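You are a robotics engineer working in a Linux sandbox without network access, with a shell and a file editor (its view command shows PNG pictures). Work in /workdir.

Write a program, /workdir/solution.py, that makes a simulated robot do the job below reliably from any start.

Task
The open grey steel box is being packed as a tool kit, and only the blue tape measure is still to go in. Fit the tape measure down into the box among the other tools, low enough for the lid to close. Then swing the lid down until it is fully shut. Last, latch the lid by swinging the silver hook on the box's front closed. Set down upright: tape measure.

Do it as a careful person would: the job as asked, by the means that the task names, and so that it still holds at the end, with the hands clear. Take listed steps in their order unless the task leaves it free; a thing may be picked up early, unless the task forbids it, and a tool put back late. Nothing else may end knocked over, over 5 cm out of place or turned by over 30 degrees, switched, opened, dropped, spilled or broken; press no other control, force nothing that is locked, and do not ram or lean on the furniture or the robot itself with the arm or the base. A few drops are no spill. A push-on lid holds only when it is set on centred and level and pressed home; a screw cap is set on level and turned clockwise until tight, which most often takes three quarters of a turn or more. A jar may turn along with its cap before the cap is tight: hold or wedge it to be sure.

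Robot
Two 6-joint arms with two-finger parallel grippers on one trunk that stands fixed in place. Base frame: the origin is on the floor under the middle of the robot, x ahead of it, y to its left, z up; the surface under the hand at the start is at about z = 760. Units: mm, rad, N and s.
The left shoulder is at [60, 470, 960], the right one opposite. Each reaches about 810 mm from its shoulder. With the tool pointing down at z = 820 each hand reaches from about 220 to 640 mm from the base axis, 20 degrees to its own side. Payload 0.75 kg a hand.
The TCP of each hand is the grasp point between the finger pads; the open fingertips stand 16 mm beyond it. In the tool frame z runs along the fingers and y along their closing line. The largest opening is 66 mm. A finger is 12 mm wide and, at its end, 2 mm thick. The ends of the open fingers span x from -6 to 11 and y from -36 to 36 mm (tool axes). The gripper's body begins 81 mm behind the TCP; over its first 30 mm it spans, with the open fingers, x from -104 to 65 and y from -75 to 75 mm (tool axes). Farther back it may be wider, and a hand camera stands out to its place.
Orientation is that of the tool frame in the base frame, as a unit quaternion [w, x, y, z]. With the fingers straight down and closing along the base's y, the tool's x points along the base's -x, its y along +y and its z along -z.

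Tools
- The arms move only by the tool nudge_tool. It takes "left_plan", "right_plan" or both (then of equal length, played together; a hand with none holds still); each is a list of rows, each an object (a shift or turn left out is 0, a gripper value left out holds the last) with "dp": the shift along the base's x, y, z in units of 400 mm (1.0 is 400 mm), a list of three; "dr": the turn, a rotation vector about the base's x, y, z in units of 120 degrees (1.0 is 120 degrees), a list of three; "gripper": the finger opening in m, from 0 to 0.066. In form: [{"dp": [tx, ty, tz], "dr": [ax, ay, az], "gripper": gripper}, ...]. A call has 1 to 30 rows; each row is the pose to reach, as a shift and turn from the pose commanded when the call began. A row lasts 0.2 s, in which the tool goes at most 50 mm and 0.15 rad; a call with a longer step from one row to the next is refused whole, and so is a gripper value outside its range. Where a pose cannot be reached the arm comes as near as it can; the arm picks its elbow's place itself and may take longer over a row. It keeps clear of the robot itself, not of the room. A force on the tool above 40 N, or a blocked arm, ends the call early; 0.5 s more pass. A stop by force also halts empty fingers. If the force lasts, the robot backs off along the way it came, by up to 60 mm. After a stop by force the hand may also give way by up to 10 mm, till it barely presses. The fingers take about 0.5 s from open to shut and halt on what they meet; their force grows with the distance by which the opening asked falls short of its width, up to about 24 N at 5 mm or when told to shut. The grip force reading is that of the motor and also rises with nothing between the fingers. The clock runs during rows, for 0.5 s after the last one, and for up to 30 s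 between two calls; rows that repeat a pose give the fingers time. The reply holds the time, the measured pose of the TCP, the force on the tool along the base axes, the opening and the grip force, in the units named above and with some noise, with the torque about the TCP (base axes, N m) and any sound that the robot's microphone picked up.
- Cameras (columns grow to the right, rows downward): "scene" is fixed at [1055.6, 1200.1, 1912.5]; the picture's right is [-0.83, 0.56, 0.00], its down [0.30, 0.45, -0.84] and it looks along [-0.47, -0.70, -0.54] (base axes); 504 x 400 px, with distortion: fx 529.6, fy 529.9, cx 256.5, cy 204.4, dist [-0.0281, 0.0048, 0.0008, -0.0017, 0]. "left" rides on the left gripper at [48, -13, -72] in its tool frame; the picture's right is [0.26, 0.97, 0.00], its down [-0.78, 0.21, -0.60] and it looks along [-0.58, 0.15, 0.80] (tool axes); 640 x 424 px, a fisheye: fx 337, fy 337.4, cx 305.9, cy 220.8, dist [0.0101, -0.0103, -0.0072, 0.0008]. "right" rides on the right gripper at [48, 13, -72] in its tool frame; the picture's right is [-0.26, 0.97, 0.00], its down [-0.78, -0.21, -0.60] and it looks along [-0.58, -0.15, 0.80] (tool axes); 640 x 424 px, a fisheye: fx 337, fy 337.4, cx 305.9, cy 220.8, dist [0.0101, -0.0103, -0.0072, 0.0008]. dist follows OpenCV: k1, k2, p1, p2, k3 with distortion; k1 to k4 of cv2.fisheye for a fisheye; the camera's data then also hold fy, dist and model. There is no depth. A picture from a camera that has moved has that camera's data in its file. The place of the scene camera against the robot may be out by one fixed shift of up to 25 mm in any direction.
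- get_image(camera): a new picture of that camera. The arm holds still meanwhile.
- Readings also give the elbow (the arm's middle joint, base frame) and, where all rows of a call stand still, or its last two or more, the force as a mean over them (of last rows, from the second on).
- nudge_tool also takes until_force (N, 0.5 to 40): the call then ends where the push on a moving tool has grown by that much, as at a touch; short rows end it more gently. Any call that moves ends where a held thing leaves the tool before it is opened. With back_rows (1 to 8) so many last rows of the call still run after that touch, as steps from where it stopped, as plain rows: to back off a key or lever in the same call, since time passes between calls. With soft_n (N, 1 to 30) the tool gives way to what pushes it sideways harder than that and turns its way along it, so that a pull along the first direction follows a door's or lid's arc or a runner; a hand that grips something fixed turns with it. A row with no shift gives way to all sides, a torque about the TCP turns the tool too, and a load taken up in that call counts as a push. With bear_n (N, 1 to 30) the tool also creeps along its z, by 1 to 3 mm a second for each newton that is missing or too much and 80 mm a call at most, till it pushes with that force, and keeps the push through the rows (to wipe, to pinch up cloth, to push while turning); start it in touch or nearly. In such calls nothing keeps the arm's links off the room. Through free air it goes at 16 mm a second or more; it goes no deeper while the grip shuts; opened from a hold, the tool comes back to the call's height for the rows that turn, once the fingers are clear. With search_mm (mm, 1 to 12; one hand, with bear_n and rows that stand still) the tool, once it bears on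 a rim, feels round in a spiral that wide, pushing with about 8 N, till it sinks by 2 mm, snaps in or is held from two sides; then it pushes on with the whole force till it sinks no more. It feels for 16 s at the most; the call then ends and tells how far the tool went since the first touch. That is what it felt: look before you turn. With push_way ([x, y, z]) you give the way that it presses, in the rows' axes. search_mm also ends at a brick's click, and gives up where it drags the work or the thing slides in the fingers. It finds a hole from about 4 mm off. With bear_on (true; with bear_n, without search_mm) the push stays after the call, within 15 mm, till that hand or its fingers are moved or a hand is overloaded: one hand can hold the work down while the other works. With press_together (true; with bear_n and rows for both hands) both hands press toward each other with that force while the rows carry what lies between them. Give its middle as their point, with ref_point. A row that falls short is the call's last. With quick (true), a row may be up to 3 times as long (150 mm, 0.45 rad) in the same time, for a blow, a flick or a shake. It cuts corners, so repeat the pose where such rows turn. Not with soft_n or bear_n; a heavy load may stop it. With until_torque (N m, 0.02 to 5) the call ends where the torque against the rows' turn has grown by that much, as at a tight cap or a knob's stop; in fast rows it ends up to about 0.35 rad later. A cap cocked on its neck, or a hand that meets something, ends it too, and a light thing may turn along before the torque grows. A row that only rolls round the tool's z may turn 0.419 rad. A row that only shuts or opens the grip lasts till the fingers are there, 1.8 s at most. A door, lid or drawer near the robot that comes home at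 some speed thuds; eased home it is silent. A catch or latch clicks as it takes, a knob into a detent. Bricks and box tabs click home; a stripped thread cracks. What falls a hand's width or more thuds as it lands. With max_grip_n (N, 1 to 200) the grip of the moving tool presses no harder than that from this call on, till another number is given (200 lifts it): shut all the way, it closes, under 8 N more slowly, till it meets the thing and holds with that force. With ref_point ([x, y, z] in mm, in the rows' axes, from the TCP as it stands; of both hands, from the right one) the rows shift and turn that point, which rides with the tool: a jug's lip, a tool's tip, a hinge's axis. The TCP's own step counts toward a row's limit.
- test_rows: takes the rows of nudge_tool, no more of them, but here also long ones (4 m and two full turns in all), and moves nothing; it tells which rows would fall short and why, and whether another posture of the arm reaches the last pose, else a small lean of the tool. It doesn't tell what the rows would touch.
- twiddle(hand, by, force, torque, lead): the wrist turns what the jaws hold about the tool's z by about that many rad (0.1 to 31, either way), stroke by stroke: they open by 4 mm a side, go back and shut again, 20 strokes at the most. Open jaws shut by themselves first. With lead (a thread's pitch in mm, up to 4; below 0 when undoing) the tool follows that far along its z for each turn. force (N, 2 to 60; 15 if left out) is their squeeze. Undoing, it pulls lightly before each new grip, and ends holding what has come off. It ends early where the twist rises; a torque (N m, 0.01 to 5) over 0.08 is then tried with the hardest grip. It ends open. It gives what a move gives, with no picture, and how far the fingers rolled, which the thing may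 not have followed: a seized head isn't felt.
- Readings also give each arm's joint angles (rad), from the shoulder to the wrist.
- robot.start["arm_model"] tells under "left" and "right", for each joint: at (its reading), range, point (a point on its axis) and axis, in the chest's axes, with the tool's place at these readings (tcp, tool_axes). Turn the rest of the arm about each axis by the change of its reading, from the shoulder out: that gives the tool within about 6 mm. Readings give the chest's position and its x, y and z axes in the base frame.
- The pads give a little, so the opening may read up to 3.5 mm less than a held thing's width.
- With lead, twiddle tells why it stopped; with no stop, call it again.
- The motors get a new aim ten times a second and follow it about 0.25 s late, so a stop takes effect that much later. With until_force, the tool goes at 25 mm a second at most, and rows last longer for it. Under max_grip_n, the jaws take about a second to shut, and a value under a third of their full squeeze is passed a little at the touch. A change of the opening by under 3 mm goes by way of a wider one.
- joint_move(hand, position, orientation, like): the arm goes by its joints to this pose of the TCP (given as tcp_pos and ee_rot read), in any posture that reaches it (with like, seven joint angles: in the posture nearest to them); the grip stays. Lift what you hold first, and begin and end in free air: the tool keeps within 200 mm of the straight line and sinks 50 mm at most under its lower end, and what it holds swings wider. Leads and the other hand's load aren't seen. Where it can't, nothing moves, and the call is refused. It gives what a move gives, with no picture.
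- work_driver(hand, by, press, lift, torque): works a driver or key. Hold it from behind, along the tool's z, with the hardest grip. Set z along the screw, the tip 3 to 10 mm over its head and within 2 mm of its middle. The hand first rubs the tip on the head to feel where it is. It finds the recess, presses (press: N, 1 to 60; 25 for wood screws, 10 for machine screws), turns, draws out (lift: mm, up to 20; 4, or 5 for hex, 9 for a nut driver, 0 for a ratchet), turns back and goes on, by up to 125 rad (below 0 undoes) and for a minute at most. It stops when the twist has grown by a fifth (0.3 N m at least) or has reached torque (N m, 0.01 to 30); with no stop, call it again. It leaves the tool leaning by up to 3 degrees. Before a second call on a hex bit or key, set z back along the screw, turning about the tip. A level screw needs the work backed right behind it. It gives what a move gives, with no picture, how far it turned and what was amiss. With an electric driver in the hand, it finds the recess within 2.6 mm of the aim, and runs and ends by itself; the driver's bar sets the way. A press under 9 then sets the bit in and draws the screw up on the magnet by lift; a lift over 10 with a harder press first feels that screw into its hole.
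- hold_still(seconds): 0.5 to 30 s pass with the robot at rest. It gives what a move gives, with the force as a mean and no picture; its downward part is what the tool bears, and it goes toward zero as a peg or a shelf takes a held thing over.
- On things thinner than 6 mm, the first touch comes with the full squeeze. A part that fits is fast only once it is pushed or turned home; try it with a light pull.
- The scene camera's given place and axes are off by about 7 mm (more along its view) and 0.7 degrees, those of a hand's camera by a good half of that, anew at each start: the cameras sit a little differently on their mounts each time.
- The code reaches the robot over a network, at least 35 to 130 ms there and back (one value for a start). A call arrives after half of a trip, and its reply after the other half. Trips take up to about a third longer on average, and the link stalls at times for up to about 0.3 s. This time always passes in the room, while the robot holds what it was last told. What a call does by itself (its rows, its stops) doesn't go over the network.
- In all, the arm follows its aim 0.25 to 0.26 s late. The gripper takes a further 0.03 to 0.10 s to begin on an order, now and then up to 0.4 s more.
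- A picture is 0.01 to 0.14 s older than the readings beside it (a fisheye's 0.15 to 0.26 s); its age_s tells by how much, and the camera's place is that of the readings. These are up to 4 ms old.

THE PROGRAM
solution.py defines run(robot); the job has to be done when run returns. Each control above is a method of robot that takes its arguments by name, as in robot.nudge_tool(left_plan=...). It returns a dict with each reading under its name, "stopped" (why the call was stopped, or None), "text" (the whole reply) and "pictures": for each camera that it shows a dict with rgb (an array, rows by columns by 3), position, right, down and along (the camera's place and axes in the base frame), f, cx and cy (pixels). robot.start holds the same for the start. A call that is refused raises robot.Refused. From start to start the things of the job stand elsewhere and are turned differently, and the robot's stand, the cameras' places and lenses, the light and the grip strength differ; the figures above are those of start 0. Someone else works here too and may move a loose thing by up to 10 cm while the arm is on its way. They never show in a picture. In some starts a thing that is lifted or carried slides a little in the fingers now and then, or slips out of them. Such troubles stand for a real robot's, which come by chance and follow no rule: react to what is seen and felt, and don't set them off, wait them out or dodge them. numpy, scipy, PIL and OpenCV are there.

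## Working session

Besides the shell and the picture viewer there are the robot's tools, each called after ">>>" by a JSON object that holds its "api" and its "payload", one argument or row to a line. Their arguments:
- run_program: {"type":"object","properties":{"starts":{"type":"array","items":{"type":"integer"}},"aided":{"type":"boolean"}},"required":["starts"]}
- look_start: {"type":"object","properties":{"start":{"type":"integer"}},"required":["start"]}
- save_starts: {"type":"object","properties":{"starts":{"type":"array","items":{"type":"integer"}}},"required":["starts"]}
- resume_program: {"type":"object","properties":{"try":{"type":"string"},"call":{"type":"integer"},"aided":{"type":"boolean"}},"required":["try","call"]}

Start 0 reads:
time_s: 0.0
left_tcp_pos: [300.5, 469.9, 1158.6]
left_ee_rot: [-0.002, 0.0, 1.0, 0.001]
left_contact_force: [-0.8, 0.1, 0.3]
left_torque: [-0.04, -0.02, -0.02]
left_grip_width: 66.1
left_grip_force: 0.1
left_joint angles: [0.002, -0.339, 0.0, 1.585, -0.002, 1.899, 0.002]
left_elbow: [16.8, 470.7, 1263.1]
right_tcp_pos: [300.5, -469.8, 1158.2]
right_ee_rot: [-0.004, 0.001, 1.0, 0.001]
right_contact_force: [0.0, 0.4, 0.2]
right_torque: [0.02, -0.03, 0.0]
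right_grip_width: 66.1
right_grip_force: 0.1
right_joint angles: [0.0, -0.335, 0.0, 1.585, 0.002, 1.901, 0.002]
right_elbow: [18.5, -470.1, 1265.4]
chest position: [-0.2, -0.2, 960.1]
chest axes: [[1.0, 0.0, 0.0], [0.0, 1.0, 0.0], [0.0, 0.0, 1.0]]
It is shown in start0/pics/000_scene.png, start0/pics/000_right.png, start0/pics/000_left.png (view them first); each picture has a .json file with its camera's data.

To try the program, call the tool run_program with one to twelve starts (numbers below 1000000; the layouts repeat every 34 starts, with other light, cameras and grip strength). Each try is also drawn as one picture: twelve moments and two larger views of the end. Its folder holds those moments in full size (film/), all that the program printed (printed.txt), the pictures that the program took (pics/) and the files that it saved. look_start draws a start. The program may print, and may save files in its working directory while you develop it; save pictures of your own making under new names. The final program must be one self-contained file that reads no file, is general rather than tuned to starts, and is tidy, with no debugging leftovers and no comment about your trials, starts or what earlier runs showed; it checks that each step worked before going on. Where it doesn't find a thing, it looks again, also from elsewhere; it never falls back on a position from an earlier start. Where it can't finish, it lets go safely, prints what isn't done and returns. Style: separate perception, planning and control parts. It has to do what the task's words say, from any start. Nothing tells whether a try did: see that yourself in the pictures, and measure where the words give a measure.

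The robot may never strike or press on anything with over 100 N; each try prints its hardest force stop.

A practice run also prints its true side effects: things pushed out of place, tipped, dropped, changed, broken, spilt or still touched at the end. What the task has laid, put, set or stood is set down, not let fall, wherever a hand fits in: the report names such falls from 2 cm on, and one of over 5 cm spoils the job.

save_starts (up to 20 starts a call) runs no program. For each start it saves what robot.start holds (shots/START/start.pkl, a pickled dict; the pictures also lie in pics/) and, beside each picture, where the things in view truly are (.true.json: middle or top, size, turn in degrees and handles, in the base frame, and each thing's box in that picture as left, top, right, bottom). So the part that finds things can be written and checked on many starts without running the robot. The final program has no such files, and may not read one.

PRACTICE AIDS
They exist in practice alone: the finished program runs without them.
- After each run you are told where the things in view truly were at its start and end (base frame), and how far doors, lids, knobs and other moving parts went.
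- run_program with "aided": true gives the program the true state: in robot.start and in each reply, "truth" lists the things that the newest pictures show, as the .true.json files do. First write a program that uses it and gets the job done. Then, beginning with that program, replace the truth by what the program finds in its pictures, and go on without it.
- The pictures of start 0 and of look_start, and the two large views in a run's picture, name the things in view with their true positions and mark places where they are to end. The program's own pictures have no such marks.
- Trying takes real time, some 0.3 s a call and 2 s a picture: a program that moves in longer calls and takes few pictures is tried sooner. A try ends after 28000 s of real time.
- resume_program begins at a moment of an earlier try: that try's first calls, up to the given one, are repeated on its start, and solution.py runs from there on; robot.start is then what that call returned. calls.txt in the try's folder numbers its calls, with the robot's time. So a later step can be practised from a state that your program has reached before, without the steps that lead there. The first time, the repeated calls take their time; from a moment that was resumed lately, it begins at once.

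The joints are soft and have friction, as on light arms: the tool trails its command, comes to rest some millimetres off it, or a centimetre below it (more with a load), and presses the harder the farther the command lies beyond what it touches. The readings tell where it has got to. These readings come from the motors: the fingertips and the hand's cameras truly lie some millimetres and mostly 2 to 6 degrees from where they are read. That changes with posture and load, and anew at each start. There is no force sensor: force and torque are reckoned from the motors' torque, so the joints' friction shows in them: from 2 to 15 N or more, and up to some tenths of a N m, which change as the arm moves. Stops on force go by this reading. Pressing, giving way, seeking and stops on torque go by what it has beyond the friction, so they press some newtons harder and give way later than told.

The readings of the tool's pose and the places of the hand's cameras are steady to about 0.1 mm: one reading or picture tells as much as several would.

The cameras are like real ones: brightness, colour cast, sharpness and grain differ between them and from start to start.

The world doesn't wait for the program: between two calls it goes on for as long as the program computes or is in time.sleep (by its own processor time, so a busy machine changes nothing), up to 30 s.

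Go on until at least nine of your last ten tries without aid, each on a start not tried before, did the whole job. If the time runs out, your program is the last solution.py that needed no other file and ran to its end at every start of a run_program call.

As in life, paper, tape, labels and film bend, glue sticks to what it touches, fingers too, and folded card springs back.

```bash
cd /workdir; ls -laR . | head -50; cat start0/pics/*.json; nproc; free -g; python3 -c "import cv2, scipy, numpy; print(cv2.__version__, scipy.__version__, numpy.__version__)"
```

```text
.:
total 16
drwxr-xr-x  4 agent agent 4096 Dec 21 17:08 .
drwxr-xr-x 22 root  root  4096 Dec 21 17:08 ..
drwxr-xr-x  2 agent agent 4096 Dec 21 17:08 pics
drwxr-xr-x  3 agent agent 4096 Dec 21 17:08 start0

./pics:
total 8
drwxr-xr-x 2 agent agent 4096 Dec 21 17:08 .
drwxr-xr-x 4 agent agent 4096 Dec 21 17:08 ..

./start0:
total 12
drwxr-xr-x 3 agent agent 4096 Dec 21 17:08 .
drwxr-xr-x 4 agent agent 4096 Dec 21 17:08 ..
drwxr-xr-x 2 agent agent 4096 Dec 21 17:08 pics

./start0/pics:
total 948
drwxr-xr-x 2 agent agent   4096 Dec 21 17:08 .
drwxr-xr-x 3 agent agent   4096 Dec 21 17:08 ..
-rw-r--r-- 1 agent agent    272 Jan  1  1970 000_left.json
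-rw-r--r-- 1 agent agent 330269 Jan  1  1970 000_left.png
-rw-r--r-- 1 agent agent    275 Jan  1  1970 000_right.json
-rw-r--r-- 1 agent agent 332447 Jan  1  1970 000_right.png
-rw-r--r-- 1 agent agent    277 Jan  1  1970 000_scene.json
-rw-r--r-- 1 agent agent 279346 Jan  1  1970 000_scene.png
{"position": [251.9, 456.4, 1231.3], "right": [-0.2564, 0.9666, 0.0018], "down": [0.7778, 0.2052, 0.594], "along": [0.5738, 0.1538, -0.8044], "f": 337.0, "cx": 305.9, "cy": 220.8, "fy": 337.4, "dist": [0.0101, -0.0103, -0.0072, 0.0008], "model": "fisheye", "age_s": 0.185}{"position": [252.5, -457.3, 1230.8], "right": [0.2581, 0.9661, -0.0016], "down": [0.7793, -0.2072, 0.5914], "along": [0.571, -0.1539, -0.8064], "f": 337.0, "cx": 305.9, "cy": 220.8, "fy": 337.4, "dist": [0.0101, -0.0103, -0.0072, 0.0008], "model": "fisheye", "age_s": 0.223}{"position": [1055.6, 1200.1, 1912.5], "right": [-0.8307, 0.5567, 0.0], "down": [0.3022, 0.4509, -0.8398], "along": [-0.4676, -0.6977, -0.5428], "f": 529.6, "cx": 256.5, "cy": 204.4, "fy": 529.9, "dist": [-0.0281, 0.0048, 0.0008, -0.0017, 0], "model": "radial", "age_s": 0.072}2
               total        used        free      shared  buff/cache   available
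Mem:               3           0           3           0           0           3
Swap:              0           0           0
4.12.0 1.16.1 2.3.5
```

View /workdir/start0/pics/000_scene.png

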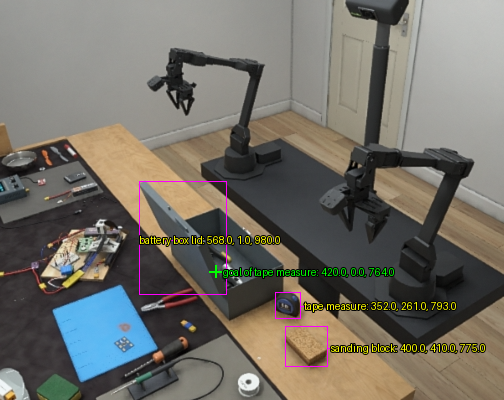

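View /workdir/start0/pics/000_right.png

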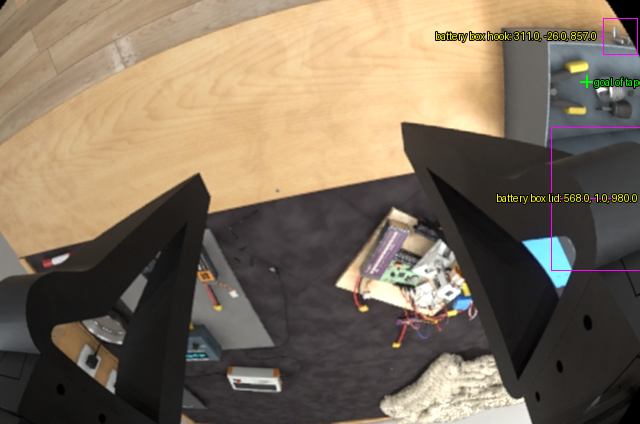

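View /workdir/start0/pics/000_left.png

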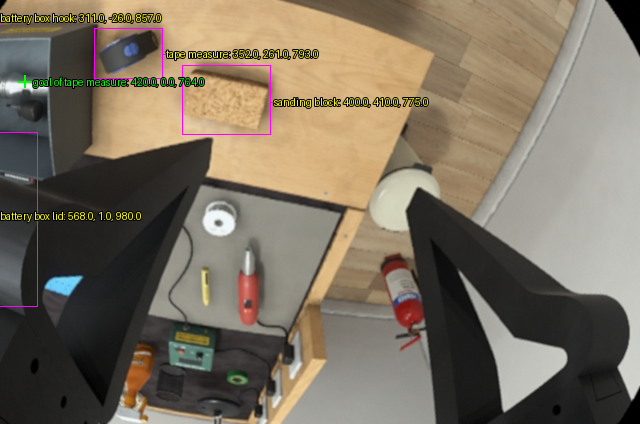

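>>> {"api": "save_starts", "payload": {
  "starts": [0,1,2,3,4,5,6,7,8,9,10,11,12,13,14,15,16,17,18,19]
}}

```text
shots/0: start.pkl, pics/000_scene.true.json, pics/000_right.true.json, pics/000_left.true.json
shots/1: start.pkl, pics/000_scene.true.json, pics/000_right.true.json, pics/000_left.true.json
shots/2: start.pkl, pics/000_scene.true.json, pics/000_right.true.json, pics/000_left.true.json
shots/3: start.pkl, pics/000_scene.true.json, pics/000_right.true.json, pics/000_left.true.json
shots/4: start.pkl, pics/000_scene.true.json, pics/000_right.true.json, pics/000_left.true.json
shots/5: start.pkl, pics/000_scene.true.json, pics/000_right.true.json, pics/000_left.true.json
shots/6: start.pkl, pics/000_scene.true.json, pics/000_right.true.json, pics/000_left.true.json
shots/7: start.pkl, pics/000_scene.true.json, pics/000_right.true.json, pics/000_left.true.json
shots/8: start.pkl, pics/000_scene.true.json, pics/000_right.true.json, pics/000_left.true.json
shots/9: start.pkl, pics/000_scene.true.json, pics/000_right.true.json, pics/000_left.true.json
shots/10: start.pkl, pics/000_scene.true.json, pics/000_right.true.json, pics/000_left.true.json
shots/11: start.pkl, pics/000_scene.true.json, pics/000_right.true.json, pics/000_left.true.json
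shots/12: start.pkl, pics/000_scene.true.json, pics/000_right.true.json, pics/000_left.true.json
shots/13: start.pkl, pics/000_scene.true.json, pics/000_right.true.json, pics/000_left.true.json
shots/14: start.pkl, pics/000_scene.true.json, pics/000_right.true.json, pics/000_left.true.json
shots/15: start.pkl, pics/000_scene.true.json, pics/000_right.true.json, pics/000_left.true.json
shots/16: start.pkl, pics/000_scene.true.json, pics/000_right.true.json, pics/000_left.true.json
shots/17: start.pkl, pics/000_scene.true.json, pics/000_right.true.json, pics/000_left.true.json
shots/18: start.pkl, pics/000_scene.true.json, pics/000_right.true.json, pics/000_left.true.json
shots/19: start.pkl, pics/000_scene.true.json, pics/000_right.true.json, pics/000_left.true.json
```

>>> {"api": "look_start", "payload": {
  "start": 1
}}

```text
time_s: 0.0
left_tcp_pos: [300.4, 470.3, 1158.3]
left_ee_rot: [-0.004, 0.002, 1.0, 0.001]
left_contact_force: [-0.7, 0.1, 0.0]
left_torque: [-0.03, 0.05, 0.0]
left_grip_width: 65.9
left_grip_force: 0.0
left_joint angles: [0.0, -0.337, 0.0, 1.585, -0.002, 1.901, -0.005]
left_elbow: [15.8, 469.4, 1262.8]
right_tcp_pos: [300.4, -470.4, 1158.5]
right_ee_rot: [-0.003, 0.001, 1.0, -0.001]
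right_contact_force: [0.3, -0.8, 0.2]
right_torque: [-0.01, 0.03, -0.01]
right_grip_width: 65.8
right_grip_force: 0.1
right_joint angles: [0.0, -0.337, 0.0, 1.585, -0.002, 1.901, 0.0]
right_elbow: [18.7, -468.7, 1260.6]
chest position: [-0.1, -0.1, 959.9]
chest axes: [[1.0, 0.0, 0.0], [0.0, 1.0, 0.0], [0.0, 0.0, 1.0]]
pictures: runs/002_start1/pics/000_scene.png, runs/002_start1/pics/000_right.png, runs/002_start1/pics/000_left.png
```

```bash
cd /workdir; cat shots/0/pics/*.true.json; echo; ls shots/0 shots/0/pics; python3 -c "
import pickle
s=pickle.load(open('shots/0/start.pkl','rb'))
for k,v in s.items():
    if k=='pictures':
        for c,p in v.items():
            print(c,{kk:(vv if kk!='rgb' else vv.shape) for kk,vv in p.items()})
    else: print(k,repr(v))
"
```

```text
{"time_s": 0.0, "things": [{"name": "tape measure", "centre": [352.0, 261.0, 793.0], "size": [72.0, 32.0, 67.0], "yaw": 120.0, "tilt": 1, "foot_top_z": [760.0, 827.0], "box": [94, 28, 162, 78]}, {"name": "safe box", "top": [420.0, 0.0, 764.0], "size": [374.0, 184.0], "yaw": -90.0}, {"name": "battery box lid", "centre": [568.0, 1.0, 980.0], "handles": [[593.0, 95.0, 1085.0]], "moves": "turns", "axis": [0.0, 1.0, 0.0], "pivot": [522.0, 0.0, 884.0], "now": 105.0, "shut_open": [0.0, 105.0], "box": [-67, 132, 37, 306]}, {"name": "battery box hook", "centre": [311.0, -26.0, 857.0], "handles": [[303.0, -34.0, 856.0]], "moves": "turns", "axis": [1.0, 0.0, 0.0], "pivot": [315.0, 0.0, 855.0], "now": 70.0, "shut_open": [0.0, 70.0], "box": [-40, 21, -18, 45]}, {"name": "sanding block", "centre": [400.0, 410.0, 775.0], "size": [110.0, 62.0, 30.0], "yaw": -90.0, "tilt": 0, "foot_top_z": [760.0, 790.0], "box": [182, 65, 270, 134]}]}{"time_s": 0.0, "things": [{"name": "tape measure", "centre": [352.0, 261.0,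 793.0], "size": [72.0, 32.0, 67.0], "yaw": 120.0, "tilt": 1, "foot_top_z": [760.0, 827.0]}, {"name": "safe box", "top": [420.0, 0.0, 764.0], "size": [374.0, 184.0], "yaw": -90.0}, {"name": "battery box lid", "centre": [568.0, 1.0, 980.0], "handles": [[593.0, 95.0, 1085.0]], "moves": "turns", "axis": [0.0, 1.0, 0.0], "pivot": [522.0, 0.0, 884.0], "now": 105.0, "shut_open": [0.0, 105.0], "box": [551, 127, 681, 270]}, {"name": "battery box hook", "centre": [311.0, -26.0, 857.0], "handles": [[303.0, -34.0, 856.0]], "moves": "turns", "axis": [1.0, 0.0, 0.0], "pivot": [315.0, 0.0, 855.0], "now": 70.0, "shut_open": [0.0, 70.0], "box": [603, 18, 637, 54]}, {"name": "sanding block", "centre": [400.0, 410.0, 775.0], "size": [110.0, 62.0, 30.0], "yaw": -90.0, "tilt": 0, "foot_top_z": [760.0, 790.0]}]}{"time_s": 0.0, "things": [{"name": "tape measure", "centre": [352.0, 261.0, 793.0], "size": [72.0, 32.0, 67.0], "yaw": 120.0, "tilt": 1, "foot_top_z": [760.0, 827.0], "box": [275, 292, 300, 318]}, {"name": "safe box", "top": [420.0, 0.0, 764.0], "size": [374.0, 184.0], "yaw": -90.0}, {"name": "battery box lid", "centre": [568.0, 1.0, 980.0], "handles": [[593.0, 95.0, 1085.0]], "moves": "turns", "axis": [0.0, 1.0, 0.0], "pivot": [522.0, 0.0, 884.0], "now": 105.0, "shut_open": [0.0, 105.0], "box": [139, 181, 226, 294]}, {"name": "battery box hook", "centre": [311.0, -26.0, 857.0], "handles": [[303.0, -34.0, 856.0]], "moves": "turns", "axis": [1.0, 0.0, 0.0], "pivot": [315.0, 0.0, 855.0], "now": 70.0, "shut_open": [0.0, 70.0]}, {"name": "sanding block", "centre": [400.0, 410.0, 775.0], "size": [110.0, 62.0, 30.0], "yaw": -90.0, "tilt": 0, "foot_top_z": [760.0, 790.0], "box": [285, 326, 327, 366]}]}
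shots/0:
pics
start.pkl

shots/0/pics:
000_left.json
000_left.png
000_left.true.json
000_right.json
000_right.png
000_right.true.json
000_scene.json
000_scene.png
000_scene.true.json
stopped None
text 'time_s: 0.0\nleft_tcp_pos: [300.5, 469.9, 1158.6]\nleft_ee_rot: [-0.002, 0.0, 1.0, 0.001]\nleft_contact_force: [-0.8, 0.1, 0.3]\nleft_torque: [-0.04, -0.02, -0.02]\nleft_grip_width: 66.1\nleft_grip_force: 0.1\nleft_joint angles: [0.002, -0.339, 0.0, 1.585, -0.002, 1.899, 0.002]\nleft_elbow: [16.8, 470.7, 1263.1]\nright_tcp_pos: [300.5, -469.8, 1158.2]\nright_ee_rot: [-0.004, 0.001, 1.0, 0.001]\nright_contact_force: [0.0, 0.4, 0.2]\nright_torque: [0.02, -0.03, 0.0]\nright_grip_width: 66.1\nright_grip_force: 0.1\nright_joint angles: [0.0, -0.335, 0.0, 1.585, 0.002, 1.901, 0.002]\nright_elbow: [18.5, -470.1, 1265.4]\nchest position: [-0.2, -0.2, 960.1]\nchest axes: [[1.0, 0.0, 0.0], [0.0, 1.0, 0.0], [0.0, 0.0, 1.0]]'
time_s 0.0
left_tcp_pos [300.5, 469.9, 1158.6]
left_ee_rot [-0.002, 0.0, 1.0, 0.001]
left_contact_force [-0.8, 0.1, 0.3]
left_torque [-0.04, -0.02, -0.02]
left_grip_width 66.1
left_grip_force 0.1
left_joint angles [0.002, -0.339, 0.0, 1.585, -0.002, 1.899, 0.002]
left_elbow [16.8, 470.7, 1263.1]
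right_tcp_pos [300.5, -469.8, 1158.2]
right_ee_rot [-0.004, 0.001, 1.0, 0.001]
right_contact_force [0.0, 0.4, 0.2]
right_torque [0.02, -0.03, 0.0]
right_grip_width 66.1
right_grip_force 0.1
right_joint angles [0.0, -0.335, 0.0, 1.585, 0.002, 1.901, 0.002]
right_elbow [18.5, -470.1, 1265.4]
chest position [-0.2, -0.2, 960.1]
chest axes [[1.0, 0.0, 0.0], [0.0, 1.0, 0.0], [0.0, 0.0, 1.0]]
scene {'position': array([1055.6, 1200.1, 1912.5]), 'right': array([-0.8307,  0.5567,  0.    ]), 'down': array([ 0.3022,  0.4509, -0.8398]), 'along': array([-0.4676, -0.6977, -0.5428]), 'f': 529.6, 'cx': 256.5, 'cy': 204.4, 'fy': 529.9, 'dist': array([-0.0281,  0.0048,  0.0008, -0.0017,  0.    ]), 'model': 'radial', 'age_s': 0.072, 'rgb': (400, 504, 3)}
right {'position': array([ 252.5, -457.3, 1230.8]), 'right': array([ 0.2581,  0.9661, -0.0016]), 'down': array([ 0.7793, -0.2072,  0.5914]), 'along': array([ 0.571 , -0.1539, -0.8064]), 'f': 337.0, 'cx': 305.9, 'cy': 220.8, 'fy': 337.4, 'dist': array([ 0.0101, -0.0103, -0.0072,  0.0008]), 'model': 'fisheye', 'age_s': 0.223, 'rgb': (424, 640, 3)}
left {'position': array([ 251.9,  456.4, 1231.3]), 'right': array([-0.2564,  0.9666,  0.0018]), 'down': array([0.7778, 0.2052, 0.594 ]), 'along': array([ 0.5738,  0.1538, -0.8044]), 'f': 337.0, 'cx': 305.9, 'cy': 220.8, 'fy': 337.4, 'dist': array([ 0.0101, -0.0103, -0.0072,  0.0008]), 'model': 'fisheye', 'age_s': 0.185, 'rgb': (424, 640, 3)}
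arm_model {'left': {'at': [0.00227, -0.33807, 0.0, 1.58458, -0.00209, 1.89927, 0.00105], 'range': [[-3.05433, 3.05433], [-1.81514, 1.22173], [0.0, 0.0], [0.03491, 3.10669], [-3.05433, 3.05433], [-1.8326, 2.19911], [-3.05433, 3.05433]], 'point': [[60.0, 470.0, -48.1], [60.0, 470.0, 0.0], [60.0, 470.0, 0.0], [16.7, 470.1, 302.8], [206.2, 469.7, 366.5], [301.0, 469.5, 398.4], [300.6, 469.7, 293.6]], 'axis': [[0.0, 0.0, -1.0], [0.0022, 1.0, 0.0], [0.0, 0.0, 0.0], [0.0022, 1.0, 0.0], [-0.9479, 0.0021, -0.3187], [0.0016, 1.0, 0.0019], [0.0042, -0.0019, 1.0]], 'slides': [False, False, False, False, False, False, False], 'tcp': [300.3, 469.9, 198.6], 'tool_axes': [[-1.0, -0.0003, 0.0034], [-0.0003, 1.0, 0.0019], [-0.0034, 0.0019, -1.0]]}, 'right': {'at': [0.0, -0.33563, 0.0, 1.58389, 0.00122, 1.90084, 0.00175], 'range': [[-3.05433, 3.05433], [-1.81514, 1.22173], [0.0, 0.0], [0.03491, 3.10669], [-3.05433, 3.05433], [-1.8326, 2.19911], [-3.05433, 3.05433]], 'point': [[60.0, -470.0, -48.0], [60.0, -470.0, 0.0], [60.0, -470.0, 0.0], [17.4, -470.0, 302.9], [207.1, -470.0, 366.3], [301.9, -470.0, 398.0], [301.1, -469.9, 293.2]], 'axis': [[0.0, 0.0, 1.0], [0.0, 1.0, 0.0], [0.0, 0.0, 0.0], [0.0, 1.0, 0.0], [0.9484, 0.0, 0.317], [-0.0004, 1.0, 0.0012], [-0.0076, 0.0012, -1.0]], 'slides': [False, False, False, False, False, False, False], 'tcp': [300.5, -469.8, 198.2], 'tool_axes': [[-1.0, 0.0022, 0.0068], [0.0022, 1.0, 0.0012], [-0.0068, 0.0012, -1.0]]}}
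```

>>> {"api": "save_starts", "payload": {
  "starts": [20,21,22,23,24,25,26,27,28,29,30,31,32,33]
}}

```text
shots/20: start.pkl, pics/000_scene.true.json, pics/000_right.true.json, pics/000_left.true.json
shots/21: start.pkl, pics/000_scene.true.json, pics/000_right.true.json, pics/000_left.true.json
shots/22: start.pkl, pics/000_scene.true.json, pics/000_right.true.json, pics/000_left.true.json
shots/23: start.pkl, pics/000_scene.true.json, pics/000_right.true.json, pics/000_left.true.json
shots/24: start.pkl, pics/000_scene.true.json, pics/000_right.true.json, pics/000_left.true.json
shots/25: start.pkl, pics/000_scene.true.json, pics/000_right.true.json, pics/000_left.true.json
shots/26: start.pkl, pics/000_scene.true.json, pics/000_right.true.json, pics/000_left.true.json
shots/27: start.pkl, pics/000_scene.true.json, pics/000_right.true.json, pics/000_left.true.json
shots/28: start.pkl, pics/000_scene.true.json, pics/000_right.true.json, pics/000_left.true.json
shots/29: start.pkl, pics/000_scene.true.json, pics/000_right.true.json, pics/000_left.true.json
shots/30: start.pkl, pics/000_scene.true.json, pics/000_right.true.json, pics/000_left.true.json
shots/31: start.pkl, pics/000_scene.true.json, pics/000_right.true.json, pics/000_left.true.json
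shots/32: start.pkl, pics/000_scene.true.json, pics/000_right.true.json, pics/000_left.true.json
shots/33: start.pkl, pics/000_scene.true.json, pics/000_right.true.json, pics/000_left.true.json
```

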